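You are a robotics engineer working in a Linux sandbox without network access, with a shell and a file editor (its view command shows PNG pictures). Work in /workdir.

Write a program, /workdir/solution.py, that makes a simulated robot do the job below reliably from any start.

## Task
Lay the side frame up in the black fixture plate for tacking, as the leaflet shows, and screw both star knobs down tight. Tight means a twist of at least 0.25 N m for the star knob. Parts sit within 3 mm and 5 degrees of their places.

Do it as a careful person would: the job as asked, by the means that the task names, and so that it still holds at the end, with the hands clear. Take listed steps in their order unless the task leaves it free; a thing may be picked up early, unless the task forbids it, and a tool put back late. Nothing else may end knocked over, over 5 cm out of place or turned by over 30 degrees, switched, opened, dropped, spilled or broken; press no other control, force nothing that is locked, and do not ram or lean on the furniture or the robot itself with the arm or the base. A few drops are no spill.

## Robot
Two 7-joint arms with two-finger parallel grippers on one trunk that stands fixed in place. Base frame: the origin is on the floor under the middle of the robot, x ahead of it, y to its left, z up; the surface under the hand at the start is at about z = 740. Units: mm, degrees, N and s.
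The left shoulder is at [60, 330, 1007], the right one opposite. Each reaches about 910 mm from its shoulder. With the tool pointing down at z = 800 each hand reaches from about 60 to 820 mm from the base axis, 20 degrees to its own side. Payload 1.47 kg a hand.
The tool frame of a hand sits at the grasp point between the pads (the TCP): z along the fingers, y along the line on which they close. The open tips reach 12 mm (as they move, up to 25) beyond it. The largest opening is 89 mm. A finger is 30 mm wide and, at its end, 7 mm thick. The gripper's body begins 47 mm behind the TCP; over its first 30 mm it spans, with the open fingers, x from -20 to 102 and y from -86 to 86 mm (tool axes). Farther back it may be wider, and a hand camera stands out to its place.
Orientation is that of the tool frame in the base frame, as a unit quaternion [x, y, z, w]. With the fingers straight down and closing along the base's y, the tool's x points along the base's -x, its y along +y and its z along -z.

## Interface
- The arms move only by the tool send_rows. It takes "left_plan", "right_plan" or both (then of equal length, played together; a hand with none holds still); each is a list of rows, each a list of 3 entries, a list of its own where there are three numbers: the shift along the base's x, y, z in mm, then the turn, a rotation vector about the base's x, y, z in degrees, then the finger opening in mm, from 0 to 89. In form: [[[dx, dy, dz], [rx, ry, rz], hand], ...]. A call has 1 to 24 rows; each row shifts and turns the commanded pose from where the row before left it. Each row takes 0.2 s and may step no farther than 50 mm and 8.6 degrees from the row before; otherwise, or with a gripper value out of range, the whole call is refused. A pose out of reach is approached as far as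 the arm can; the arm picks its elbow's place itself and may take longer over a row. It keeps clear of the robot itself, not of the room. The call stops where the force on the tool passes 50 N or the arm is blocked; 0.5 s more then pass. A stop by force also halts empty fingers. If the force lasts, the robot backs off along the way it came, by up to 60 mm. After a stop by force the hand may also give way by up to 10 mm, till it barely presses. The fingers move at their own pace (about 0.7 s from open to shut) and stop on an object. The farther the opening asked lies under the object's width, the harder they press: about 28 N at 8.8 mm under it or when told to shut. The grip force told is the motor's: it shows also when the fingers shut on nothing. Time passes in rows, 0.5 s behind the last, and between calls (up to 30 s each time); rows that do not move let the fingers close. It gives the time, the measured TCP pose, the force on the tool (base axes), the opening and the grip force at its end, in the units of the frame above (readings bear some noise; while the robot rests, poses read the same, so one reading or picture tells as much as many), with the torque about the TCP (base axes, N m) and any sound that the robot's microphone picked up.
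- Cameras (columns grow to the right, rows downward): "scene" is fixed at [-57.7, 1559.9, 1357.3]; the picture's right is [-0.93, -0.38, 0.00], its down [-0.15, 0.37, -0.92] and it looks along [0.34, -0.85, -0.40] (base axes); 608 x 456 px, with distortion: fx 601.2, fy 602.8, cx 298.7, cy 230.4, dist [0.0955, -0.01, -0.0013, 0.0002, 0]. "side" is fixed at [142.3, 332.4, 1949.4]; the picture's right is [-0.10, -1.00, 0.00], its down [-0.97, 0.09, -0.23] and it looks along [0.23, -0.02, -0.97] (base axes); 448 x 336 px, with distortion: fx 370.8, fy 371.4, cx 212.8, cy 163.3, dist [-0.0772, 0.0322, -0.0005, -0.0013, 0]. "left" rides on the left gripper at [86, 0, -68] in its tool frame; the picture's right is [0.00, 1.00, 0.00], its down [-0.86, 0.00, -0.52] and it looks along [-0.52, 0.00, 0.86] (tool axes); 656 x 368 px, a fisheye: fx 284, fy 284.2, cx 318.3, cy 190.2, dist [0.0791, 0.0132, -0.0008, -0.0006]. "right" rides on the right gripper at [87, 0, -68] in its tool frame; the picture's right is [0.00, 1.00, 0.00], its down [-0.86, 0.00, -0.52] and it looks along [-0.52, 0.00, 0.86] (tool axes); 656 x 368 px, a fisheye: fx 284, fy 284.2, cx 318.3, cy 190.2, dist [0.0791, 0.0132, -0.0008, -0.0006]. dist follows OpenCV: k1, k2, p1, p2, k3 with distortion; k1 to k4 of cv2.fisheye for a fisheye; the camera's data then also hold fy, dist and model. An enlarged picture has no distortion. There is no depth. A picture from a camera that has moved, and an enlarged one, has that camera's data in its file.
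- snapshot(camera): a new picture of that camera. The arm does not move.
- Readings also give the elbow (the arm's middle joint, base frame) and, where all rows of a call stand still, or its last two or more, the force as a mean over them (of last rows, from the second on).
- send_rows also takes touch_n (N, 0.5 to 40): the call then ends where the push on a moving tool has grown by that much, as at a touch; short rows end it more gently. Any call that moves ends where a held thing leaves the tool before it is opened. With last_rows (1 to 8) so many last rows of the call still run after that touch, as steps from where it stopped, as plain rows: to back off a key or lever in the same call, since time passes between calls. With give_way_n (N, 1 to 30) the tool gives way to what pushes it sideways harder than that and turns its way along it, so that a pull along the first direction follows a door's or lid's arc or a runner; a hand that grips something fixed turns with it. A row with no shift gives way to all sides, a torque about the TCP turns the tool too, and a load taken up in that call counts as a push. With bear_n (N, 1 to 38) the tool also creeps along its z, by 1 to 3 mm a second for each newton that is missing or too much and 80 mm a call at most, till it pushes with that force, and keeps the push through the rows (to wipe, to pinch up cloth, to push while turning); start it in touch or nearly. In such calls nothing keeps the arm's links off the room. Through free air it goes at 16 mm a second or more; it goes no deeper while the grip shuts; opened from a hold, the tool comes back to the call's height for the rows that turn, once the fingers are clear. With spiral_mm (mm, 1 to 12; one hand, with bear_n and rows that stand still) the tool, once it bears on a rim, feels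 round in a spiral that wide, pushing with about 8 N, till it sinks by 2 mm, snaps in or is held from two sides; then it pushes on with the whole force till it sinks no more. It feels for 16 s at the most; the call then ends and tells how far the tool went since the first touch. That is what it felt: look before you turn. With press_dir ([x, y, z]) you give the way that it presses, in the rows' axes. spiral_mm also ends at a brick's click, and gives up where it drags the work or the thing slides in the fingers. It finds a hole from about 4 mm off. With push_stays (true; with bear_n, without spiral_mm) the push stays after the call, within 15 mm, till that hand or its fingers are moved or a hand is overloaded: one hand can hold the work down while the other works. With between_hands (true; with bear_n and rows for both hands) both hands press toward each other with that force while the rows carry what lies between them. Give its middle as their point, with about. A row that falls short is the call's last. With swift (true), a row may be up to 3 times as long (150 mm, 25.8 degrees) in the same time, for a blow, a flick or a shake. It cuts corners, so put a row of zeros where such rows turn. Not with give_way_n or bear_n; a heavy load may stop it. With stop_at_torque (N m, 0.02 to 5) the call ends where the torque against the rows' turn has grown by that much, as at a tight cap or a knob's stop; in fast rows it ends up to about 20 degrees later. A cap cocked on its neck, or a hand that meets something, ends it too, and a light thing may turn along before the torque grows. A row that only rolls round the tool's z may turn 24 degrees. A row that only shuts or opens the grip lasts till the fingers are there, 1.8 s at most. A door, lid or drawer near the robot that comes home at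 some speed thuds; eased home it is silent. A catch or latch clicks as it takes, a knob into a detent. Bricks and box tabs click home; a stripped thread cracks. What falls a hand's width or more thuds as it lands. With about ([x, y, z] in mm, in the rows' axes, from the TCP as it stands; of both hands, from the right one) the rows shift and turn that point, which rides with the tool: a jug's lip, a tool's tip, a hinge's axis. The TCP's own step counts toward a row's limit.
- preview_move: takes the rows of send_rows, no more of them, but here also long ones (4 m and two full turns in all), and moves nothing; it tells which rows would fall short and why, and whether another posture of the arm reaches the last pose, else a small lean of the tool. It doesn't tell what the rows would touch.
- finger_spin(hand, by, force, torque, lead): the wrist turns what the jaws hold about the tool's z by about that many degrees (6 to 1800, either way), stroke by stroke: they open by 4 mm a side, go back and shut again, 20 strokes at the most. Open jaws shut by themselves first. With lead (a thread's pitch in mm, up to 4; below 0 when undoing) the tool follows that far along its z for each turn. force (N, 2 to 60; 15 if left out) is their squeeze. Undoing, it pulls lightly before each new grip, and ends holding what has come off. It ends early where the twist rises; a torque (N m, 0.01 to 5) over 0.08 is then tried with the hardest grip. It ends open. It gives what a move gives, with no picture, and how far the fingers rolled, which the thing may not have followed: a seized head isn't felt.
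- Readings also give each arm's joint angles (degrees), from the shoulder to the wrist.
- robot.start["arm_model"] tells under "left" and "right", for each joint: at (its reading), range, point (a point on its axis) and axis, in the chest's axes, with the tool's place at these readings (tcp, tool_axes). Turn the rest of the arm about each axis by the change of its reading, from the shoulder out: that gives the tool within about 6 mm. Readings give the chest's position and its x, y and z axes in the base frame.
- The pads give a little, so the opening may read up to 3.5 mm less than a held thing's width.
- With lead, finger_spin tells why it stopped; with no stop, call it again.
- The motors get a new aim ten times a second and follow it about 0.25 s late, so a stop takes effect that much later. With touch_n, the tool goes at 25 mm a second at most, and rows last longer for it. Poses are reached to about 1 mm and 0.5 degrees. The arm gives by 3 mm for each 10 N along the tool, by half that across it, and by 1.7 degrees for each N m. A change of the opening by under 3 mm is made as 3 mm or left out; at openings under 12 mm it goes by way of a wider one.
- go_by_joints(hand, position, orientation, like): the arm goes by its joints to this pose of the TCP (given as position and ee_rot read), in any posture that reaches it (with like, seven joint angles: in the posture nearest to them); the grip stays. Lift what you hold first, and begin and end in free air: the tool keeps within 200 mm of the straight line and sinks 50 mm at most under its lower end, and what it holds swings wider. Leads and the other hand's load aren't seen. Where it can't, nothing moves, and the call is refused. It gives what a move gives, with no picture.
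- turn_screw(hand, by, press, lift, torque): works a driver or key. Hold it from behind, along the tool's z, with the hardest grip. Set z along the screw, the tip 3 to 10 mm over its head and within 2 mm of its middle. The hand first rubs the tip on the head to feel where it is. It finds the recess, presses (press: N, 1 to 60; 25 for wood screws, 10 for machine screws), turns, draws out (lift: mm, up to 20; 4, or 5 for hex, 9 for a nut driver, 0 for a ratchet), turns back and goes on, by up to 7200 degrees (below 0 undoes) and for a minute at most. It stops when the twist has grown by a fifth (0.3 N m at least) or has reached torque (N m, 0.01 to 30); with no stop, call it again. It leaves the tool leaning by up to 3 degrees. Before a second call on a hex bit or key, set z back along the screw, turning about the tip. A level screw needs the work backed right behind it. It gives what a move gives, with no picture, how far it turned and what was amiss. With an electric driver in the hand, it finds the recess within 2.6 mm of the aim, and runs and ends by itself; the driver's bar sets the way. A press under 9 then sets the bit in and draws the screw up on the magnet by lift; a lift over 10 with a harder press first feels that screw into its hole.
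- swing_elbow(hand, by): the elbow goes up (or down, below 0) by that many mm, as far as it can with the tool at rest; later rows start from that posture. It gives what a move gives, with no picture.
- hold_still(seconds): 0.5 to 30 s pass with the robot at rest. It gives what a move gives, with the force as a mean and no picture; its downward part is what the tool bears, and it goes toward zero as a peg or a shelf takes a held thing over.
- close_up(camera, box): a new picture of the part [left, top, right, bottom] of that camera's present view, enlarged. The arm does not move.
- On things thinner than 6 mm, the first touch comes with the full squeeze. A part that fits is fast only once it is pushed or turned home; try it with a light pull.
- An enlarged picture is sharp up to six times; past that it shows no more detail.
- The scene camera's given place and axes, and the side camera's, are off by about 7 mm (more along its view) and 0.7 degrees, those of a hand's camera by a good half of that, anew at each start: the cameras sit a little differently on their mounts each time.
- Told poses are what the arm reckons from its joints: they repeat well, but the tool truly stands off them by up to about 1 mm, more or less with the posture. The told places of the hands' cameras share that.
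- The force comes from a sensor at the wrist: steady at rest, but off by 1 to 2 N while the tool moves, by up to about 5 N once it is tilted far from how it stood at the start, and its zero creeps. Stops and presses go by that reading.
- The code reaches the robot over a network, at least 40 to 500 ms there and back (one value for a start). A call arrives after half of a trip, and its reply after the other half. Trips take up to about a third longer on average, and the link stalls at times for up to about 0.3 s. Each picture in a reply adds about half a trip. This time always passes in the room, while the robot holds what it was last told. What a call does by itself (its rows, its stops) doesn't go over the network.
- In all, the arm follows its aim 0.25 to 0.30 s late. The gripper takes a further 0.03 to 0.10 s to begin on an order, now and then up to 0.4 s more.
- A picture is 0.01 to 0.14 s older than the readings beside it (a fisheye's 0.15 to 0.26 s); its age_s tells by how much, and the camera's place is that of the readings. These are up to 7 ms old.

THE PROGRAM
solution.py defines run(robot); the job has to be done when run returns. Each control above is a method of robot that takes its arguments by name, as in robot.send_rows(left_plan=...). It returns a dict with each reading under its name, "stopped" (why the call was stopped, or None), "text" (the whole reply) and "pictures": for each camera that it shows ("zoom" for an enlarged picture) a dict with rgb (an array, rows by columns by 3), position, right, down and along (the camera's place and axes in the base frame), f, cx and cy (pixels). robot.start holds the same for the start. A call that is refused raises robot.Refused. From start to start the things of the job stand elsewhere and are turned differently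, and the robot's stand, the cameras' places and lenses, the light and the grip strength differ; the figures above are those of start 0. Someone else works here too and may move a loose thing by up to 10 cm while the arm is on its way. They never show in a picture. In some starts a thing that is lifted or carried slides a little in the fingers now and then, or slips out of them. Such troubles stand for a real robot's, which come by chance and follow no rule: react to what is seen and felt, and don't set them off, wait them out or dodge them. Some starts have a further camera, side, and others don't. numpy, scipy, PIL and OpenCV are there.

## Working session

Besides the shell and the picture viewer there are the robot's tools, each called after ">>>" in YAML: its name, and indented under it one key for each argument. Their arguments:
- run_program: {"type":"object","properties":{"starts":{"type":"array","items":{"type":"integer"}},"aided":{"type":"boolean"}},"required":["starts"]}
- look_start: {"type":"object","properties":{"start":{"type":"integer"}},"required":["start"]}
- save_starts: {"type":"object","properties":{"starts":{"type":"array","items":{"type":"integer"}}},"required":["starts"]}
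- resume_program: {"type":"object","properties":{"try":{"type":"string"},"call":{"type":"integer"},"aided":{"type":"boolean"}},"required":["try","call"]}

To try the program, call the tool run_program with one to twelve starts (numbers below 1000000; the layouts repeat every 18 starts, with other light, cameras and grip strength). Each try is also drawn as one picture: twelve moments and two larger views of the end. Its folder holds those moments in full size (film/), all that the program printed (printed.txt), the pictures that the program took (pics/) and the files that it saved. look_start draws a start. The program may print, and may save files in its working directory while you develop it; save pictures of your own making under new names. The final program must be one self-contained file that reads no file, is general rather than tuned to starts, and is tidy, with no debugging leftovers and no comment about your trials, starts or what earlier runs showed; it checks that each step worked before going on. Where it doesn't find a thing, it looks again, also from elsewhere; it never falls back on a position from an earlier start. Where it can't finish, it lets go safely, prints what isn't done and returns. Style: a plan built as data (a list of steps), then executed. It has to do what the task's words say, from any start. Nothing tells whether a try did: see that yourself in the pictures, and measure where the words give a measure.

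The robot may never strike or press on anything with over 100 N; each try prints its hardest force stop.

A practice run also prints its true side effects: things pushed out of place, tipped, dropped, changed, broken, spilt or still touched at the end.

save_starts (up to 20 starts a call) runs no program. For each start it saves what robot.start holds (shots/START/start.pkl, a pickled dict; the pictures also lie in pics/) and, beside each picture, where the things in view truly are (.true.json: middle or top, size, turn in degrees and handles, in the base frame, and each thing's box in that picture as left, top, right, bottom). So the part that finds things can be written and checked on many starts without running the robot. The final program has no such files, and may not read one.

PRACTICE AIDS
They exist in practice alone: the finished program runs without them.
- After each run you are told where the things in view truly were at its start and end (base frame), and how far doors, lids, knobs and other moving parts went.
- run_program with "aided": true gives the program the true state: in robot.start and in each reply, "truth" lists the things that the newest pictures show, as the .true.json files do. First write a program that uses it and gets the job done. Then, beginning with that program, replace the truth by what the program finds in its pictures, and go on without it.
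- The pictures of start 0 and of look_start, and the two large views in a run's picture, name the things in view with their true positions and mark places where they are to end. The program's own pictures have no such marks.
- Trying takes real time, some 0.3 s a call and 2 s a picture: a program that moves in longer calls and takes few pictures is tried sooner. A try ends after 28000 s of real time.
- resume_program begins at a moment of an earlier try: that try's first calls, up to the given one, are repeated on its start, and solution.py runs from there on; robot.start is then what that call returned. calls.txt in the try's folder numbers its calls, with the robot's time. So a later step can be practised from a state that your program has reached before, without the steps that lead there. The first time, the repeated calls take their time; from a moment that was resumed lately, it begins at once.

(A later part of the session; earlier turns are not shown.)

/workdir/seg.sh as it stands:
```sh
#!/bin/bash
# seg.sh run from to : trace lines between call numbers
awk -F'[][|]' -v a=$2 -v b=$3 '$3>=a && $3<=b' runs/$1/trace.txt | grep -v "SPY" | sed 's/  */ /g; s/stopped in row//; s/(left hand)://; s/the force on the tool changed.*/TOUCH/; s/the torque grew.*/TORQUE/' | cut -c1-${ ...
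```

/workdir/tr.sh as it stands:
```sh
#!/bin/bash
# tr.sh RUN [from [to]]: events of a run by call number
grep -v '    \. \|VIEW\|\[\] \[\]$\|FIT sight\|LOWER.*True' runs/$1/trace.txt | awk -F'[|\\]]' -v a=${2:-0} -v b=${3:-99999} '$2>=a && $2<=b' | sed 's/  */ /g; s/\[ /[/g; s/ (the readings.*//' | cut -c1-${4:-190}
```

```bash
cd /workdir && ./tr.sh 031_start125 140 480 170 | head -150
```

```text
[363|144] FIT refit PIN view 31 d [1.67 -2.25 0. 0. 0. 0. ] sup [0.94 1. ]
[363|144] MOVE pin right direct 8.0 pick [473.9 -327.6 802.8 180. 0. ] 21 put [374.2 238. 809.8 -120. 0. ] 21
[367|146] FIT refit PIN view 32 d [-0.23 -0.27 0. 0. 0. 0. ] sup [0.83 1. ]
[401|160] STEP pin (-80, -140)
[413|162] FIT refit PIN view 34 d [0.18 -0.09 0. 0. 0. 0. ] sup [0.94 1. ]
[413|162] MOVE pin right direct 8.1 pick [550.2 -373.7 802.8 180. 0. ] 21 put [374.4 -42. 809.8 -135. 0. ] 21
[416|164] FIT refit PIN view 35 d [-0.04 0.2 0. 0. 0. 0. ] sup [0.89 1. ]
[445|179] CAUGHT False
[445|179] LOWER pin False off [-0.49 -0.04 53.8 0.02 -0.26 -0.02]
[456|185] CAUGHT False
[456|185] LOWER pin False off [1.49 0.66 54.6 0.02 -0.26 -0.02]
[471|194] CAUGHT False
[471|194] LOWER pin False off [-2.51 0.13 54. -0.27 0.24 0.09]
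[482|200] CAUGHT False
[482|200] LOWER pin False off [-0.12 1.01 54.31 -0.19 0.45 -0.02]
[496|209] CAUGHT False
[496|209] LOWER pin False off [-3.01 -1.58 53.6 0.23 -0.34 -0.02]
[507|215] CAUGHT False
[507|215] LOWER pin False off [1.1 -2.58 53. 0.03 0.36 -0.02]
[518|221] CAUGHT False
[518|221] LOWER pin False off [-0.95 2.16 53.4 0.03 0.36 0.09]
[531|228] CAUGHT False
[531|228] LOWER pin False off [4.7 0.1 52.3 -0.11 0.04 -0.02]
[542|234] CAUGHT False
[542|234] LOWER pin False off [-5.41 -0.69 52.4 -0.12 0.3 -0.02]
[543|235] TROUBLE the pin did not go home
[585|250] TROUBLE the pin is not in its place
[604|254] FIT refit PIN view 39 d [-5.48 -0.53 0. 0. 0. 0. ] sup [0.22 1. ]
[604|254] TROUBLE the pin is no longer where it was
[629|266] FIND pin [] [0.3, 0.16, 0.1, 0.07, 0.06, 0.06]
[629|266] SPOT pin [40, 41, 42] [272. -25. 755.]
[651|278] FIND pin [] [0.24, 0.24, 0.2, 0.16, 0.11]
[651|278] ANY pin [43, 44, 45, 46] spot [272. -25. 755.] sure 0.53 mid [253.27 -24.03 748.16] z [-0.99 0.03 -0.1 ] truth locating pin [252.0, -24.0, 749.0] 97
[651|278] ANY pin [43, 44, 45, 46] spot [272. -25. 755.] sure 0.53 mid [253.6 -23.85 748.71] z [-0.99 0.04 -0.12] truth locating pin [252.0, -24.0, 749.0] 97
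[651|278] MOVE pin left ASIDE 48.0 pick [241.6 -22.7 770.6 -2.7 46.8] 21 put [311.6 -54.9 791.4 60. 50. ] 21
[724|299] FIT refit PIN view 47 d [0.9 -0.53 0. 0. 0. -0. ] sup [0.92 1. ]
[724|299] MOVE pin left direct 0.0 pick [300.9 -74.5 802.8 120. 0. ] 21 put [375.7 -39.8 809.8 135. 0. ] 21
[728|301] FIT refit PIN view 48 d [-0.01 -0.01 0. 0. 0. -0. ] sup [0.94 1. ]
[761|318] STEP rail (80, 0)
[775|322] FIT refit RAIL view 50 d [-0.26 -0.14 0. 0. 0. 0.02] sup [0.88 1. ]
[775|322] MOVE rail left direct 0.5 pick [449.1 550.8 782. -167.3 0. ] 51 put [535.6 100.3 815. 90. 0. ] 51
[778|324] FIT refit RAIL view 51 d [-0.26 0.13 0. 0. 0. -0.05] sup [0.93 0.63]
[792|332] TROUBLE the rail was not gripped at its middle
[814|343] FIND rail [(448.0, 550.0, 13.0)] [0.97, 0.28]
[828|347] FIT refit RAIL view 55 d [-0.03 -0.05 0. 0. 0. 0.02] sup [0.98 1. ]
[828|347] MOVE rail left direct 0.5 pick [373.1 450.2 782. 179.7 0. ] 51 put [535.6 100.3 815. 90. 0. ] 51
[832|349] FIT refit RAIL view 56 d [0.08 0.04 0. 0. 0. -0.03] sup [0.92 0.63]
[842|354] WEIGH 0.01
[847|356] TROUBLE the rail slipped out of the fingers
[847|356] DRIVE the rail slipped out of the fingers goal [535.6 100.3 894.5 90. 0. ] n 24 [25.78 15.23 0. 110.1 -0. 54.66 -64.2 ]
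[874|369] STRUCK gusset [521.4 335.5 740. 63.7 0. ]
[874|369] STRUCK gusset [439.8 350.7 740. 145.5 0. ]
[874|369] FIND rail [(497.0, 389.0, -39.0)] [0.75, 0.3]
[874|369] FIND gusset [] [0.8, 0.14, 0.12, 0.07, 0.06, 0.05]
[874|369] SPOT gusset [57, 58, 59] [515.3 340.3 745. ]
[895|379] FIND gusset [] [0.86, 0.35, 0.21, 0.15, 0.15, 0.14]
[895|379] ANY gusset [60, 61, 62, 63] spot [515.3 340.3 745. ] sure 0.45 mid [420.12 355.39 759.98] z [-0.02 -0.42 0.91] truth corner gusset [401.0, 378.0, 751.0] 0
[895|379] ANY gusset [60, 61, 62, 63] spot [515.3 340.3 745. ] sure 0.45 mid [419.44 355.37 758.79] z [-0.01 -0.4 0.92] truth corner gusset [401.0, 378.0, 751.0] 0
[895|379] MOVE gusset left ASIDE 27.8 pick [398.4 366.3 784.8 -131.8 23.4] 15 put [547.4 434. 770.6 -60. 0. ] 15
[944|387] TROUBLE the gusset slipped out of the fingers
[963|398] STRUCK rail [496.6 388.7 740. -39.1 0. ]
[963|398] FIND rail [] [0.74]
[963|398] FIND gusset [(573.0, 450.0, -150.0)] [0.82, 0.24, 0.18, 0.18, 0.14, 0.09]
[963|398] SPOT rail [64, 65, 66] [562.2 479. 785. ]
[985|406] FIND rail [] [0.72, 0.28, 0.17, 0.07, 0.06, 0.03]
[985|406] FIND gusset [] [0.28, 0.15, 0.15, 0.13, 0.1, 0.08]
[985|406] ANY rail [67, 68, 69, 70] spot [562.2 479. 785. ] sure 0.45 mid [591.62 489.53 761.97] z [-0.01 -0.11 0.99] truth drilled rail [573.0, 490.0, 764.0] 0
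[985|406] ANY rail [67, 68, 69, 70] spot [562.2 479. 785. ] sure 0.45 mid [591.08 488.07 761.94] z [-0. -0.03 1. ] truth drilled rail [573.0, 490.0, 764.0] 0
[985|406] MOVE rail left ASIDE 20.2 pick [591.5 487.3 781.8 172.9 6.3] 51 put [450. 625. 780. -165. 0.] 51
[1062|430] STRUCK rail [450. 625. 740. -165. 0.]
[1062|430] FIND rail [(435.0, 619.0, 16.0)] [0.69]
[1062|430] FIND gusset [(616.0, 478.0, 83.0)] [0.75, 0.35, 0.14, 0.14, 0.13, 0.07]
[1076|432] FIT refit RAIL view 74 d [0.29 7.15 0. 0. 0. -2.08] sup [0.92 1. ]
[1076|432] MOVE rail left direct 9.5 pick [447.2 557.5 782. -169.2 0. ] 46 put [535.6 100.3 815. 90. 0. ] 51
[1079|434] FIT refit RAIL view 75 d [0.56 0.05 0. 0. 0. -0.02] sup [0.97 0.63]
[1089|439] WEIGH -0.05
[1120|452] STEP rail (-80, 0)
[1134|456] FIT refit RAIL view 77 d [-0.48 1.31 0. 0. 0. -0.65] sup [0.88 1. ]
[1134|456] MOVE rail left direct 0.4 pick [433.9 620.5 782. -164.9 0. ] 51 put [375.6 100.2 815. 90. 0. ] 51
[1137|458] FIT refit RAIL view 78 d [0.55 0.08 -0. 0. 0. -0.04] sup [0.95 0.63]
[1149|465] WEIGH -0.06
[1181|479] STEP cross tube (0, 140)
```

```bash
cd /workdir && ./seg.sh 031_start127 530 556 200
```

```text
[1090|530] . l [454.5 312.5 869.1 60.3 0.3] J [ -7 -6 10 141 2 45 -119] F [0.0, -0.2, 0.2] M [0.08, 0.04, 0.0] gap 52.0 
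[1092|531] . l [454.9 312.3 869.1 -59.7 0. ] J [-25 -7 28 141 4 45 120] F [0.0, 0.0, 0.6] M [0.04, 0.04, 0.01] gap 52.0 
[1093|532] . l [454.9 312.4 869.1 -59.9 0.1] J [-25 -6 28 141 4 45 120] F [-0.2, -0.1, 0.4] M [0.05, 0.09, 0.01] gap 41.6 
[1099|533] . l [454.6 311.8 868.2 59.9 0.1] J [ -8 -6 10 141 2 45 -119] F [-0.4, -2.7, 4.9] M [0.02, 0.07, 0.05] gap 41.6 
[1100|534] . l [454.6 311.8 868.1 59.7 0.1] J [ -8 -6 10 141 2 45 -119] F [0.1, 0.1, 0.5] M [0.03, 0.06, 0.01] gap 52.0 
[1103|535] . l [454.5 312.8 866.6 -59.7 0.1] J [-18 -6 21 141 3 44 120] F [0.2, 0.1, 0.2] M [0.02, 0.06, 0.0] gap 52.0 
[1104|536] . l [454.5 312.8 866.9 -59.7 0.1] J [-18 -6 21 141 3 44 120] F [0.0, 0.2, 0.7] M [-0.01, 0.06, 0.01] gap 41.6 
[1110|537] . l [454.6 311.8 866. 59.7 0. ] J [ -3 -6 6 141 1 44 -118] F [3.1, -2.4, 0.1] M [0.05, 0.05, 0.04] gap 41.6 
[1111|538] . l [454. 312.6 866.8 60.3 0. ] J [ -3 -6 6 141 1 44 -118] F [0.1, 0.1, 0.3] M [0.04, 0.05, 0.01] gap 52.0 
[1114|539] . l [454. 312.5 866.8 -59.6 0.1] J [-14 -6 17 141 2 44 121] F [-0.1, -0.1, 0.0] M [0.06, 0.02, 0.0] gap 52.0 
[1115|540] . l [454.4 312.4 866.8 -59.9 0.1] J [-14 -6 17 141 2 44 121] F [0.0, 0.3, 0.0] M [0.0, 0.03, 0.01] gap 52.0 
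[1116|541] . l [454.5 312.5 866.9 -59.9 0.1] J [-14 -6 17 141 2 44 121] F [0.5, 0.7, 0.4] M [0.0, 0.03, 0.01] gap 41.6 
[1121|542] . l [455. 311.8 866.3 103.3 0.2] J [ -2 -5 5 141 1 44 -75] F [-3.9, -0.2, 5.0] M [-0.13, 0.1, -0.35] gap 41.6  21  TORQUE
[1123|543] . l [455. 312. 866.2 93.2 0.1] J [ -2 -5 4 141 1 44 -85] F [-1.7, -0.5, 0.6] M [0.1, -0.37, 0.4] gap 41.6 
[1123|543] TIGHT False 0.38
[1124|544] . l [455. 312. 866.2 91.9 0.1] J [ -2 -5 4 141 1 44 -86] F [0.4, 0.0, 0.0] M [0.04, 0.1, 0.01] gap 52.0 
[1127|545] . l [455.1 311.6 866.1 -27.7 0.4] J [-13 -6 16 141 2 44 154] F [0.2, 0.5, 0.2] M [-0.04, 0.07, 0.0] gap 52.0 
[1127|546] . l [454.9 311.7 865.9 -27.9 0.2] J [-13 -6 16 141 2 44 154] F [-0.1, 0.3, 0.3] M [-0.01, 0.02, 0.0] gap 52.0 
[1128|547] . l [454.5 312.6 865.8 -27.9 0.5] J [-13 -6 15 141 3 44 152] F [0.1, 0.4, 0.2] M [0.0, 0.03, 0.0] gap 52.0 
[1130|548] . l [454.5 312.4 866. -27.9 0.5] J [-13 -6 15 141 3 45 152] F [-2.7, -0.9, 2.8] M [-0.13, 0.0, -0.13] gap 41.2 
[1130|549] . l [454.7 312.2 866.2 -30.9 0.1] J [-13 -6 15 141 2 44 150] F [0.0, -1.2, 1.1] M [0.26, 0.01, -0.36] gap 39.6  2  TORQUE
[1132|550] . l [454.7 312.4 866.3 -41.7 0.3] J [-12 -6 15 141 2 45 139] F [-0.2, 0.5, 0.5] M [0.07, 0.08, 0.22] gap 38.4 
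[1132|550] TIGHT False 0.2
[1133|551] . l [454.7 312.3 866.3 -41.8 0.3] J [-12 -6 15 141 2 45 139] F [0.3, 0.1, 0.0] M [0.03, 0.08, 0.01] gap 52.0 
[1134|552] . l [454.7 312.5 866.5 -41.7 0.3] J [-12 -6 15 141 2 45 139] F [0.4, 0.1, 0.2] M [-0.04, 0.17, 0.07] gap 38.4 
[1135|553] . l [454.5 312.8 866.6 -49.2 0.3] J [-12 -6 14 141 2 45 132] F [-2.3, 0.3, 1.3] M [0.06, -0.32, -0.43] gap 37.6  3  TORQUE
[1137|554] . l [454.6 312.9 866.5 -59.3 0.4] J [-11 -6 14 141 2 45 122] F [1.1, -0.5, 0.4] M [-0.01, -0.04, 0.73] gap 37.6 
[1137|554] TIGHT True 0.71
[1137|554] SCREW 50 -0.6019999999999754
[1138|555] . l [454.6 312.9 866.5 -60.5 0.4] J [-11 -6 14 141 2 45 121] F [0.1, 0.3, 0.1] M [0.0, 0.04, 0.01] gap 49.2 
[1139|556] . l [454.5 312.5 901. -60.5 0.4] J [-11 -9 13 138 3 51 120] F [0.2, 0.2, 0.0] M [0.01, 0.05, 0.01] gap 49.2 
[1139|556] STEP star knob (0, -62)
```

```bash
cd /workdir && ./seg.sh 031_start125 160 256 170; ./tr.sh 031_start125 60 146 170; cat runs/031_start125/printed.txt; cat tv.py
```

```text
[401|160] VIEW 33
[401|160] FIT sight PIN view 33 d [-0.01 -0.42 0. 0. 0. -0. ] sup [0.92 1. ]
[401|160] STEP pin (-80, -140)
[413|161] . r [ 513.3 -387.4 869.6 -160. 30.8] J [ 2 -4 -9 147 56 16 -79] F [-0.2, 0.6, 0.3] M [-0.08, 0.0, -0.03] gap 88.8 
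[413|162] VIEW 34
[413|162] FIT refit PIN view 34 d [ 0.18 -0.09 0. 0. 0. 0. ] sup [0.94 1. ]
[413|162] MOVE pin right direct 8.1 pick [ 550.2 -373.7 802.8 180. 0. ] 21 put [ 374.4 -42. 809.8 -135. 0. ] 21
[416|163] . r [ 550.2 -373.3 864. -180. 0.2] J [ 3 12 -8 121 2 48 -7] F [0.1, 0.7, 0.3] M [-0.09, 0.01, 0.02] gap 88.8 
[416|164] VIEW 35
[416|164] FIT refit PIN view 35 d [-0.04 0.2 0. 0. 0. 0. ] sup [0.89 1. ]
[418|165] . r [ 551.2 -373.3 864. -179.9 0.2] J [ 3 12 -8 121 2 48 -7] F [0.0, 0.6, 0.3] M [-0.09, -0.01, 0.02] gap 88.8 
[420|166] . r [ 550.8 -373.7 864. -179.9 0.4] J [ 3 12 -8 120 2 48 -6] F [0.2, 0.7, 0.2] M [-0.09, 0.02, 0.01] gap 20.4 
[424|167] . r [ 549.3 -373.6 802.5 -179.8 0.2] J [ 5 18 -10 123 5 39 -9] F [0.0, 0.6, 0.5] M [-0.09, -0.01, 0.01] gap 20.4 
[425|168] . r [ 549.5 -373.5 802.8 -179.8 0.3] J [ 5 18 -10 123 5 39 -9] F [0.0, 0.5, 0.4] M [-0.07, 0.0, 0.01] gap 20.4 
[426|169] . r [ 550.9 -373.8 802.9 179.7 0.3] J [ 5 19 -10 123 5 39 -8] F [0.1, 0.7, 0.4] M [-0.1, 0.01, 0.02] gap 20.4 
[427|170] . r [ 549.4 -373.7 802.4 -179.8 0.2] J [ 5 18 -10 123 5 39 -9] F [0.2, 0.5, 0.2] M [-0.06, 0.03, 0.02] gap 20.4 
[428|171] . r [ 549.5 -373.7 802.5 -179.8 0.3] J [ 5 18 -10 123 5 39 -9] F [0.1, 0.4, 0.4] M [-0.05, 0.01, 0.03] gap 10.1 
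[430|172] . r [ 549. -373.7 836.3 -179.8 0.3] J [ 5 14 -10 122 4 44 -8] F [-0.1, 0.6, 0.2] M [-0.07, 0.01, 0.0] gap 10.1 
[436|173] . r [ 375. -42. 867. -135. 0.2] J [ 29 0 13 135 0 45 -2] F [0.0, 0.3, -0.3] M [-0.04, 0.01, 0.02] gap 10.1 
[438|174] . r [ 375. -42.3 861. -134.9 0.2] J [ 29 1 13 135 0 44 -2] F [0.0, 0.7, 0.5] M [-0.03, -0.01, 0.01] gap 10.1  5 (right hand): TOUCH
[439|175] . r [ 374.2 -42.7 861.2 -135. 0.5] J [ 29 1 13 135 0 45 -2] F [-0.4, 0.5, 0.8] M [-0.1, 0.02, 0.02] gap 10.1 
[440|176] . r [ 374.5 -41.7 861.1 -135. 0.3] J [ 29 1 13 135 0 44 -2] F [0.3, 0.4, 0.5] M [-0.05, -0.04, 0.01] gap 10.1  4 (right hand): TOUCH
[442|177] . r [ 373.8 -43.1 863.9 -135. 0.3] J [ 29 0 13 135 0 45 -3] F [0.1, 0.5, -0.5] M [-0.07, 0.0, 0.02] gap 10.1 
[444|178] . r [ 378.4 -44.7 864.4 -135. 0.3] J [ 29 1 13 134 0 45 -3] F [-0.1, 0.3, -0.3] M [-0.04, 0.0, 0.01] gap 10.1 
[445|179] . r [ 374.4 -41.9 863.3 -135. 0.3] J [ 29 1 13 135 0 45 -2] F [0.1, 0.3, -0.1] M [-0.03, 0.02, 0.01] gap 10.1 
[445|179] CAUGHT False
[445|179] LOWER pin False off [-0.49 -0.04 53.8 0.02 -0.26 -0.02]
[447|180] . r [ 374.3 -41.4 875.9 -135. 0.3] J [ 29 -1 13 134 0 47 -3] F [-0.1, 0.3, -0.4] M [-0.03, -0.02, 0.02] gap 10.1 
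[448|181] . r [ 372.2 -44.6 872.7 -135. 0.3] J [ 29 -1 13 135 0 46 -3] F [-0.1, 0.4, -0.2] M [-0.05, -0.01, 0.01] gap 10.1 
[451|182] . r [ 373.3 -43.9 861.3 -135. 0.2] J [ 29 0 13 135 0 44 -3] F [0.0, 0.5, 0.6] M [-0.05, -0.01, 0.01] gap 10.1  10 (right hand): TOUCH
[452|183] . r [ 371.8 -44.7 864.2 -135. 0.3] J [ 29 0 13 135 0 45 -3] F [-0.2, 0.4, -0.4] M [-0.06, -0.04, 0.02] gap 10.1 
[454|184] . r [ 377. -47.3 864. -135.3 0.4] J [ 29 0 13 135 0 44 -3] F [-0.1, 0.4, -0.3] M [-0.05, -0.02, 0.02] gap 10.1 
[456|185] . r [ 373.5 -43.8 864.1 -135. 0.3] J [ 29 0 13 135 0 45 -3] F [0.1, 0.2, -0.3] M [-0.02, 0.01, 0.02] gap 10.1 
[456|185] CAUGHT False
[456|185] LOWER pin False off [ 1.49 0.66 54.6 0.02 -0.26 -0.02]
[458|186] . r [ 373.6 -44.1 876.2 -135. 0.3] J [ 29 -1 13 134 0 47 -3] F [-0.2, 0.1, -0.5] M [-0.01, -0.04, 0.01] gap 10.1 
[459|187] . r [ 374.9 -39.6 874.4 -135. 0.3] J [ 29 0 14 134 0 47 -2] F [-0.1, 0.3, -0.5] M [-0.03, -0.01, 0.01] gap 10.1 
[460|188] . r [ 375.9 -41.5 874. -135. 0.3] J [ 29 0 13 134 0 47 -3] F [0.1, 0.5, -0.3] M [-0.07, 0.0, 0.02] gap 10.1 
[461|189] . r [ 376.1 -40.6 873.8 -135. 0.4] J [ 29 0 13 134 0 46 -3] F [-0.1, 0.5, -0.4] M [-0.07, -0.01, 0.02] gap 10.1 
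[462|190] . r [ 374.9 -40.5 873.8 -134.9 0.4] J [ 29 -1 13 134 0 46 -3] F [-0.1, 0.3, -0.7] M [-0.04, 0.01, 0.02] gap 10.1 
[465|191] . r [ 376.1 -40.7 860.8 -134.9 0.4] J [ 29 1 13 135 0 44 -3] F [0.1, 0.5, 0.7] M [0.02, 0.04, 0.01] gap 10.1  10 (right hand): TOUCH
[467|192] . r [ 374.9 -40.7 863.7 -134.9 0.4] J [ 29 0 14 135 0 44 -3] F [0.2, 0.4, -0.3] M [-0.06, 0.02, 0.02] gap 10.1 
[469|193] . r [ 380.1 -44.1 864. -135. 0.4] J [ 29 1 13 134 0 45 -4] F [-0.1, 0.4, -0.4] M [-0.06, -0.02, 0.02] gap 10.1 
[471|194] . r [ 375.8 -41.2 863.5 -134.9 0.4] J [ 29 1 13 135 0 44 -3] F [-0.1, 0.4, -0.4] M [-0.04, -0.01, 0.01] gap 10.1 
[471|194] CAUGHT False
[471|194] LOWER pin False off [-2.51 0.13 54. -0.27 0.24 0.09]
[472|195] . r [ 375.8 -40.6 875.9 -134.5 0.3] J [ 29 0 14 134 0 47 -3] F [-0.3, 0.6, -0.6] M [-0.07, -0.05, 0.01] gap 10.1 
[474|196] . r [ 374.6 -44.8 873.8 -135. 0.5] J [ 29 -1 13 135 1 46 -4] F [0.0, 0.4, -0.4] M [-0.06, -0.01, 0.02] gap 10.1 
[476|197] . r [ 375. -44.4 861.1 -135. 0.5] J [ 29 0 13 136 0 43 -3] F [0.3, 0.3, 0.6] M [-0.08, -0.04, 0.02] gap 10.1  10 (right hand): TOUCH
[478|198] . r [ 374.5 -45.2 863.8 -135. 0.5] J [ 29 0 13 136 0 44 -3] F [0.0, 0.5, -0.3] M [-0.07, -0.02, 0.01] gap 10.1 
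[480|199] . r [ 378.7 -47.7 864.5 -135. 0.5] J [ 28 0 13 136 0 44 -4] F [-0.3, 0.2, -0.4] M [-0.02, -0.06, 0.02] gap 10.1 
[482|200] . r [ 374.5 -43.6 863.8 -135. 0.5] J [ 29 0 14 136 0 44 -3] F [0.0, 0.4, -0.4] M [-0.04, -0.01, 0.01] gap 10.1 
[482|200] CAUGHT False
[482|200] LOWER pin False off [-0.12 1.01 54.31 -0.19 0.45 -0.02]
[483|201] . r [ 374.8 -43.5 876.1 -135. 0.3] J [ 29 -1 14 134 0 47 -3] F [0.0, 0.5, -0.6] M [-0.06, -0.01, 0.01] gap 10.1 
[484|202] . r [ 373.1 -40.7 873.6 -134.9 0.3] J [ 29 -1 14 134 0 46 -2] F [0.0, 0.3, -0.6] M [-0.04, -0.01, 0.02] gap 10.1 
[486|203] . r [ 373.2 -40.8 873.6 -135. 0.3] J [ 29 -1 14 134 0 46 -2] F [0.1, 0.4, -0.6] M [-0.04, 0.0, 0.01] gap 10.1 
[487|204] . r [ 373.7 -39.6 873.5 -135. 0.4] J [ 29 0 14 134 0 47 -2] F [-0.1, 0.4, -0.7] M [-0.04, -0.02, 0.02] gap 10.1 
[488|205] . r [ 373.5 -41.1 874.2 -135. 0.3] J [ 29 -1 14 134 0 46 -2] F [0.0, 0.3, -0.4] M [-0.04, -0.02, 0.01] gap 10.1 
[491|206] . r [ 374.2 -39.7 860.6 -135. 0.2] J [ 29 1 14 135 0 44 -2] F [0.4, 0.4, 0.6] M [-0.05, -0.06, 0.02] gap 10.1  10 (right hand): TOUCH
[492|207] . r [ 373.7 -40.1 863.5 -135. 0.3] J [ 29 0 14 135 0 44 -2] F [0.0, 0.3, -0.6] M [-0.04, -0.01, 0.01] gap 10.1 
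[494|208] . r [ 377.4 -44.1 863.9 -135. 0.3] J [ 28 0 14 135 0 44 -3] F [0.0, 0.3, -0.6] M [-0.04, 0.0, 0.02] gap 10.1 
[496|209] . r [ 375. -38.8 863.1 -135. 0.4] J [ 29 1 14 134 -1 45 -2] F [0.2, 0.4, -0.3] M [-0.05, 0.01, 0.01] gap 10.1 
[496|209] CAUGHT False
[496|209] LOWER pin False off [-3.01 -1.58 53.6 0.23 -0.34 -0.02]
[498|210] . r [ 374.8 -39.4 875.5 -135. 0.4] J [ 29 0 14 134 0 47 -2] F [0.1, 0.5, -0.9] M [-0.06, 0.0, 0.0] gap 10.1 
[499|211] . r [ 371.4 -42.1 873.6 -135. 0.3] J [ 29 -1 14 135 0 46 -3] F [-0.1, 0.5, -0.3] M [-0.05, -0.02, 0.01] gap 10.1 
[502|212] . r [ 371.5 -41. 860.4 -135. 0.5] J [ 29 0 14 136 0 43 -2] F [0.1, 0.3, 0.5] M [-0.03, -0.06, 0.02] gap 10.1  10 (right hand): TOUCH
[503|213] . r [ 371.2 -41.9 863.4 -135. 0.4] J [ 29 0 14 136 0 44 -2] F [-0.1, 0.6, -0.5] M [-0.07, -0.02, 0.01] gap 10.1 
[505|214] . r [ 375.6 -44.3 863.7 -135. 0.4] J [ 28 0 14 136 0 44 -3] F [-0.1, 0.5, -0.4] M [-0.05, -0.03, 0.01] gap 10.1 
[507|215] . r [ 371. -41.7 862.5 -135. 0.4] J [ 29 0 14 136 0 44 -2] F [0.0, 0.3, -0.4] M [-0.03, 0.0, 0.02] gap 10.1 
[507|215] CAUGHT False
[507|215] LOWER pin False off [ 1.1 -2.58 53. 0.03 0.36 -0.02]
[509|216] . r [ 371.7 -41.2 875.3 -135. 0.4] J [ 29 -2 14 135 0 46 -2] F [-0.1, 0.3, -0.6] M [-0.03, -0.03, 0.01] gap 10.1 
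[510|217] . r [ 375.8 -43. 872.5 -135. 0.4] J [ 28 -1 14 135 0 46 -3] F [-0.2, 0.3, -0.3] M [-0.03, -0.03, 0.02] gap 10.1 
[513|218] . r [ 375.9 -42.6 859.9 -135. 0.4] J [ 28 1 14 135 0 44 -2] F [0.0, 0.3, 0.3] M [-0.07, -0.03, 0.02] gap 10.1  10 (right hand): TOUCH
[514|219] . r [ 375.8 -42.7 863. -135. 0.4] J [ 28 0 14 135 0 44 -3] F [0.0, 0.3, -0.6] M [-0.04, 0.0, 0.0] gap 10.1 
[516|220] . r [ 379.4 -46.5 863. -135. 0.4] J [ 28 0 14 135 0 44 -3] F [-0.1, 0.4, -0.6] M [-0.06, -0.02, 0.01] gap 10.1 
[518|221] . r [ 375.8 -43.6 862.9 -134.9 0.4] J [ 28 0 14 135 0 44 -3] F [-0.3, 0.3, -0.5] M [-0.04, -0.05, 0.01] gap 10.1 
[518|221] CAUGHT False
[518|221] LOWER pin False off [-0.95 2.16 53.4 0.03 0.36 0.09]
[520|222] . r [ 375.5 -43.5 874.9 -135. 0.4] J [ 28 -1 14 135 0 46 -3] F [-0.1, 0.2, -0.5] M [-0.02, -0.03, 0.01] gap 10.1 
[521|223] . r [ 370.7 -45.3 873.2 -135. 0.2] J [ 28 -2 14 135 1 46 -3] F [0.4, -0.1, -0.5] M [0.01, 0.05, 0.02] gap 10.1 
[522|224] . r [ 370.8 -45.6 873.3 -135. 0.2] J [ 28 -2 14 135 1 46 -3] F [0.4, 0.2, -0.2] M [-0.01, 0.05, 0.02] gap 10.1 
[525|225] . r [ 370.9 -45.5 859.4 -134.9 0.2] J [ 28 0 14 136 0 44 -3] F [0.2, 0.1, 0.4] M [-0.03, -0.04, 0.03] gap 10.1  11 (right hand): TOUCH
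[527|226] . r [ 370.5 -46. 862.4 -134.9 0.3] J [ 28 0 14 136 0 45 -2] F [0.0, 0.3, -0.4] M [-0.03, 0.0, 0.01] gap 10.1 
[528|227] . r [ 374.8 -48.7 863.2 -135. 0.1] J [ 28 0 14 136 0 44 -4] F [-0.1, 0.2, -0.3] M [-0.02, -0.02, 0.01] gap 10.1 
[531|228] . r [ 370.7 -46. 861.8 -135. 0.1] J [ 28 0 14 136 0 44 -3] F [-0.1, 0.3, -0.4] M [-0.03, -0.02, 0.02] gap 10.1 
[531|228] CAUGHT False
[531|228] LOWER pin False off [ 4.7 0.1 52.3 -0.11 0.04 -0.02]
[532|229] . r [ 370.7 -45.8 874.2 -135. 0.1] J [ 28 -2 14 136 1 46 -3] F [0.0, 0.2, -0.7] M [-0.02, -0.01, 0.01] gap 10.1 
[534|230] . r [ 377.3 -39.2 871.3 -135. 0.1] J [ 28 0 14 134 0 46 -3] F [0.1, 0.5, -0.3] M [-0.06, 0.0, 0.01] gap 10.1 
[536|231] . r [ 377.8 -38.7 858.6 -135. 0.3] J [ 28 2 14 134 0 44 -2] F [0.2, 0.0, 0.4] M [-0.03, 0.01, 0.03] gap 10.1  10 (right hand): TOUCH
[538|232] . r [ 377.3 -39.6 861.4 -135. 0.3] J [ 28 1 14 135 0 44 -2] F [-0.1, 0.3, -0.5] M [-0.03, -0.02, 0.02] gap 10.1 
[540|233] . r [ 381.1 -42.1 861.8 -135. 0.3] J [ 28 1 14 134 0 44 -3] F [-0.4, 0.4, -0.4] M [-0.03, -0.07, 0.01] gap 10.1 
[542|234] . r [ 377.1 -38.5 861.9 -135. 0.3] J [ 28 1 14 134 0 44 -2] F [0.2, 0.4, -0.5] M [-0.04, 0.02, 0.02] gap 10.1 
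[542|234] CAUGHT False
[542|234] LOWER pin False off [-5.41 -0.69 52.4 -0.12 0.3 -0.02]
[543|235] . r [ 377.8 -38.3 874.4 -135. 0.3] J [ 28 0 14 134 0 46 -3] F [0.2, 0.5, -0.5] M [-0.06, 0.02, 0.02] gap 10.1 
[543|235] TROUBLE the pin did not go home
[545|236] . r [ 377.7 -38.2 937.5 -135. 0.3] J [ 28 -6 14 128 2 57 -4] F [-0.2, 0.5, -0.5] M [-0.06, -0.05, 0.02] gap 10.1 
[552|237] . r [295. -46.2 847.2 -19.3 0.2] J [ 43 -8 8 148 1 40 -111] F [-0.1, 0.3, -0.5] M [-0.03, -0.01, 0.01] gap 10.1 
[554|238] . r [300.6 -25.1 855.5 -0.2 0.3] J [ 45 -6 7 143 1 42 -129] F [-0.1, 0.5, -0.5] M [-0.06, -0.02, 0.01] gap 10.1 
[557|239] . r [301.1 -25.1 833.5 0.3 0.5] J [ 44 -2 7 144 1 38 -129] F [-0.3, 0.3, 1.1] M [-0.06, 0.03, 0.02] gap 10.1  10 (right hand): TOUCH
[558|240] . r [301.2 -25. 833.5 0.3 0.4] J [ 44 -2 7 144 1 38 -129] F [0.0, 0.5, 0.5] M [-0.06, -0.01, 0.01] gap 20.8 
[560|241] . r [300.8 -25.1 864.5 0.3 0.4] J [ 44 -7 7 143 2 44 -130] F [-0.2, 0.2, 0.2] M [-0.02, -0.02, 0.01] gap 20.8 
[563|242] . r [394.4 -41.6 871.7 0.5 20. ] J [ 35 14 0 115 12 69 -151] F [-0.2, 0.5, 0.2] M [-0.06, -0.05, 0.05] gap 20.8 
[565|243] . r [394. -41.9 872. 0.3 20.2] J [ 35 14 0 115 12 69 -151] F [-0.2, 0.5, 0.3] M [-0.07, -0.06, 0.04] gap 88.4 
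[565|244] VIEW 36
[565|244] FIT sight PIN view 36 d [ 4.13 -0.16 0. 0. 0. -0. ] sup [0.06 1. ]
[571|245] . r [ 457. -19.7 881.2 -169.4 10.7] J [ 55 7 -15 127 -5 37 33] F [-0.2, 0.1, 0.3] M [-0.03, -0.01, 0.01] gap 88.4 
[575|246] . r [374.9 -48.6 873.9 90.4 4.9] J [ 58 1 -15 132 -4 51 136] F [0.1, 0.2, 0.4] M [-0.02, 0.01, 0.01] gap 88.4 
[575|247] VIEW 37
[575|247] FIT sight PIN view 37 d [-1.76 5.85 0. 0. 0. -0. ] sup [0.08 1. ]
[582|248] . r [383.8 -15.2 874.2 -84.6 4.9] J [ 50 2 -7 132 6 43 -57] F [0.1, 0.3, 0.4] M [-0.02, 0.0, 0.01] gap 88.4 
[585|249] . r [367.8 -42.1 873.7 0.2 5. ] J [ 46 1 -4 132 4 51 -141] F [-0.2, 0.4, 0.4] M [-0.05, -0.04, 0.01] gap 88.4 
[585|250] VIEW 38
[585|250] FIT sight PIN view 38 d [-4.97 -4.52 0. 0. 0. -0. ] sup [0.28 1. ]
[585|250] TROUBLE the pin is not in its place
[598|251] . r [ 300.2 -641.2 1070.3 -130.2 0.2] J [ -1 -24 -42 116 -16 82 -88] F [-0.5, 0.3, 0.4] M [-0.04, -0.07, 0.0] gap 88.4 
[599|252] . r [ 299.5 -639.2 1070.3 -130.1 0.2] J [ -1 -24 -41 117 -16 82 -87] F [-0.4, 0.6, 0.2] M [-0.07, -0.05, 0.01] gap 88.4 
[604|253] . l [292.5 13.6 869.3 100.1 30.6] J [ 42 -16 14 159 63 18 -82] F [0.1, -0.1, 0.2] M [0.01, 0.0, -0.03] gap 88.4 
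[604|254] VIEW 39
[604|254] FIT refit PIN view 39 d [-5.48 -0.53 0. 0. 0. 0. ] sup [0.22 1. ]
[604|254] TROUBLE the pin is no longer where it was
[610|255] . l [ 308.2 -14.6 1010.6 -126.1 20.3] J [-32 -43 76 113 21 81 89] F [-0.3, 0.2, 0.4] M [-0.05, -0.05, -0.05] gap 88.4 
[613|256] . l [ 308.3 -14.3 1011. -126.2 20.2] J [ 60 -3 4 114 -18 80 122] F [-0.3, 0.0, 0.4] M [-0.03, -0.04, -0.03] gap 88.4 
[176|73] STEP pin (80, -140)
[190|77] FIT refit PIN view 19 d [-0.01 0.93 0. 0. 0. 0. ] sup [0.94 1. ]
[190|77] MOVE pin left direct 0.1 pick [306.1 -47.8 802.8 120. 0. ] 21 put [535.7 -39.7 809.8 135. 0. ] 21
[194|79] FIT refit PIN view 20 d [0.06 0.07 0. 0. 0. 0. ] sup [0.86 1. ]
[229|97] STEP pin (-80, 140)
[244|100] FIT refit PIN view 22 d [-0.07 -0.01 0. 0. 0. 0. ] sup [0.94 1. ]
[244|100] MOVE pin right direct 8.0 pick [575.6 -322.2 802.8 180. 0. ] 21 put [374.2 238. 809.8 -120. 0. ] 21
[248|102] FIT refit PIN view 23 d [0.1 0.12 0. 0. 0. 0. ] sup [0.81 1. ]
[262|109] TROUBLE the pin slipped out of the fingers
[262|109] DRIVE the pin slipped out of the fingers goal [374.4 238.4 867.4 -120. 0. ] n 29 [61.04 40.85 0. 75.07 0. 64.08 1. ]
[281|118] STRUCK cross tube [601. -122.3 740. 87.3 0. ]
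[281|118] STRUCK collar [282.4 -121.5 740. -0. 0. ]
[281|118] FIND cross tube [(602.0, -104.0, 83.0)] [0.96, 0.34, 0.27, 0.27, 0.25, 0.11]
[281|118] FIND collar [(280.0, -124.0, -0.0)] [0.88]
[281|118] FIND pin [] [0.26, 0.22, 0.2, 0.13, 0.1, 0.04]
[281|118] SPOT pin [24, 25, 26] [591.3 -211.4 755. ]
[301|128] FIND pin [] [0.24, 0.16, 0.15, 0.15, 0.13, 0.11]
[301|128] ANY pin [27, 28, 29, 30] spot [591.3 -211.4 755. ] sure 0.5 mid [588.28 -227.7 748.59] z [-0.31 -0.94 -0.12] truth locating pin [589.0, -226.0, 749.0] 97
[301|128] ANY pin [27, 28, 29, 30] spot [591.3 -211.4 755. ] sure 0.49 mid [588.16 -227.84 749.07] z [-0.3 -0.94 -0.14] truth locating pin [589.0, -226.0, 749.0] 97
[301|128] MOVE pin right ASIDE 59.3 pick [583.6 -238.8 770.5 -108.2 46.8] 21 put [463.4 -304.9 791.4 -60. 50. ] 21
[363|144] FIT refit PIN view 31 d [1.67 -2.25 0. 0. 0. 0. ] sup [0.94 1. ]
[363|144] MOVE pin right direct 8.0 pick [473.9 -327.6 802.8 180. 0. ] 21 put [374.2 238. 809.8 -120. 0. ] 21
[367|146] FIT refit PIN view 32 d [-0.23 -0.27 0. 0. 0. 0. ] sup [0.83 1. ]
pin (-80, 140): the pin slipped out of the fingers
pin (-80, -140): the pin did not go home
pin (-80, -140): the pin is not in its place
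pin (-80, -140): the pin is no longer where it was
rail (80, 0): the rail was not gripped at its middle
rail (80, 0): the rail slipped out of the fingers
rail (80, 0): the gusset slipped out of the fingers
cross tube (0, -140): the cross tube slipped out of the fingers
import sys, pickle, cv2, numpy as np
run=sys.argv[1]; nums=[int(a) for a in sys.argv[2:]]
f=open(f'runs/{run}/views.pkl','rb'); vs=[]
try:
    while True: vs.append(pickle.load(f))
except EOFError: pass
ims=[]
for n in nums:
    im=cv2.imdecode(vs[n][0]['rgb'],1)[:,:,::-1].copy()
    s=640/im.shape[1] if len(nums)<=4 else 426/im.shape[1]
    im=cv2.resize(im,None,fx=s,fy=s,interpolation=cv2.INTER_AREA)
    cv2.putText(im,str(n),(5,20),0,0.7,(0,255,255),2); ims.append(im)
c=2 if len(nums)<=4 else 3
while len(ims)%c: ims.append(np.zeros_like(ims[0]))
cv2.imwrite('tmp/a.png',np.vstack([np.hstack(ims[i:i+c]) for i in range(0,len(ims),c)]))
```

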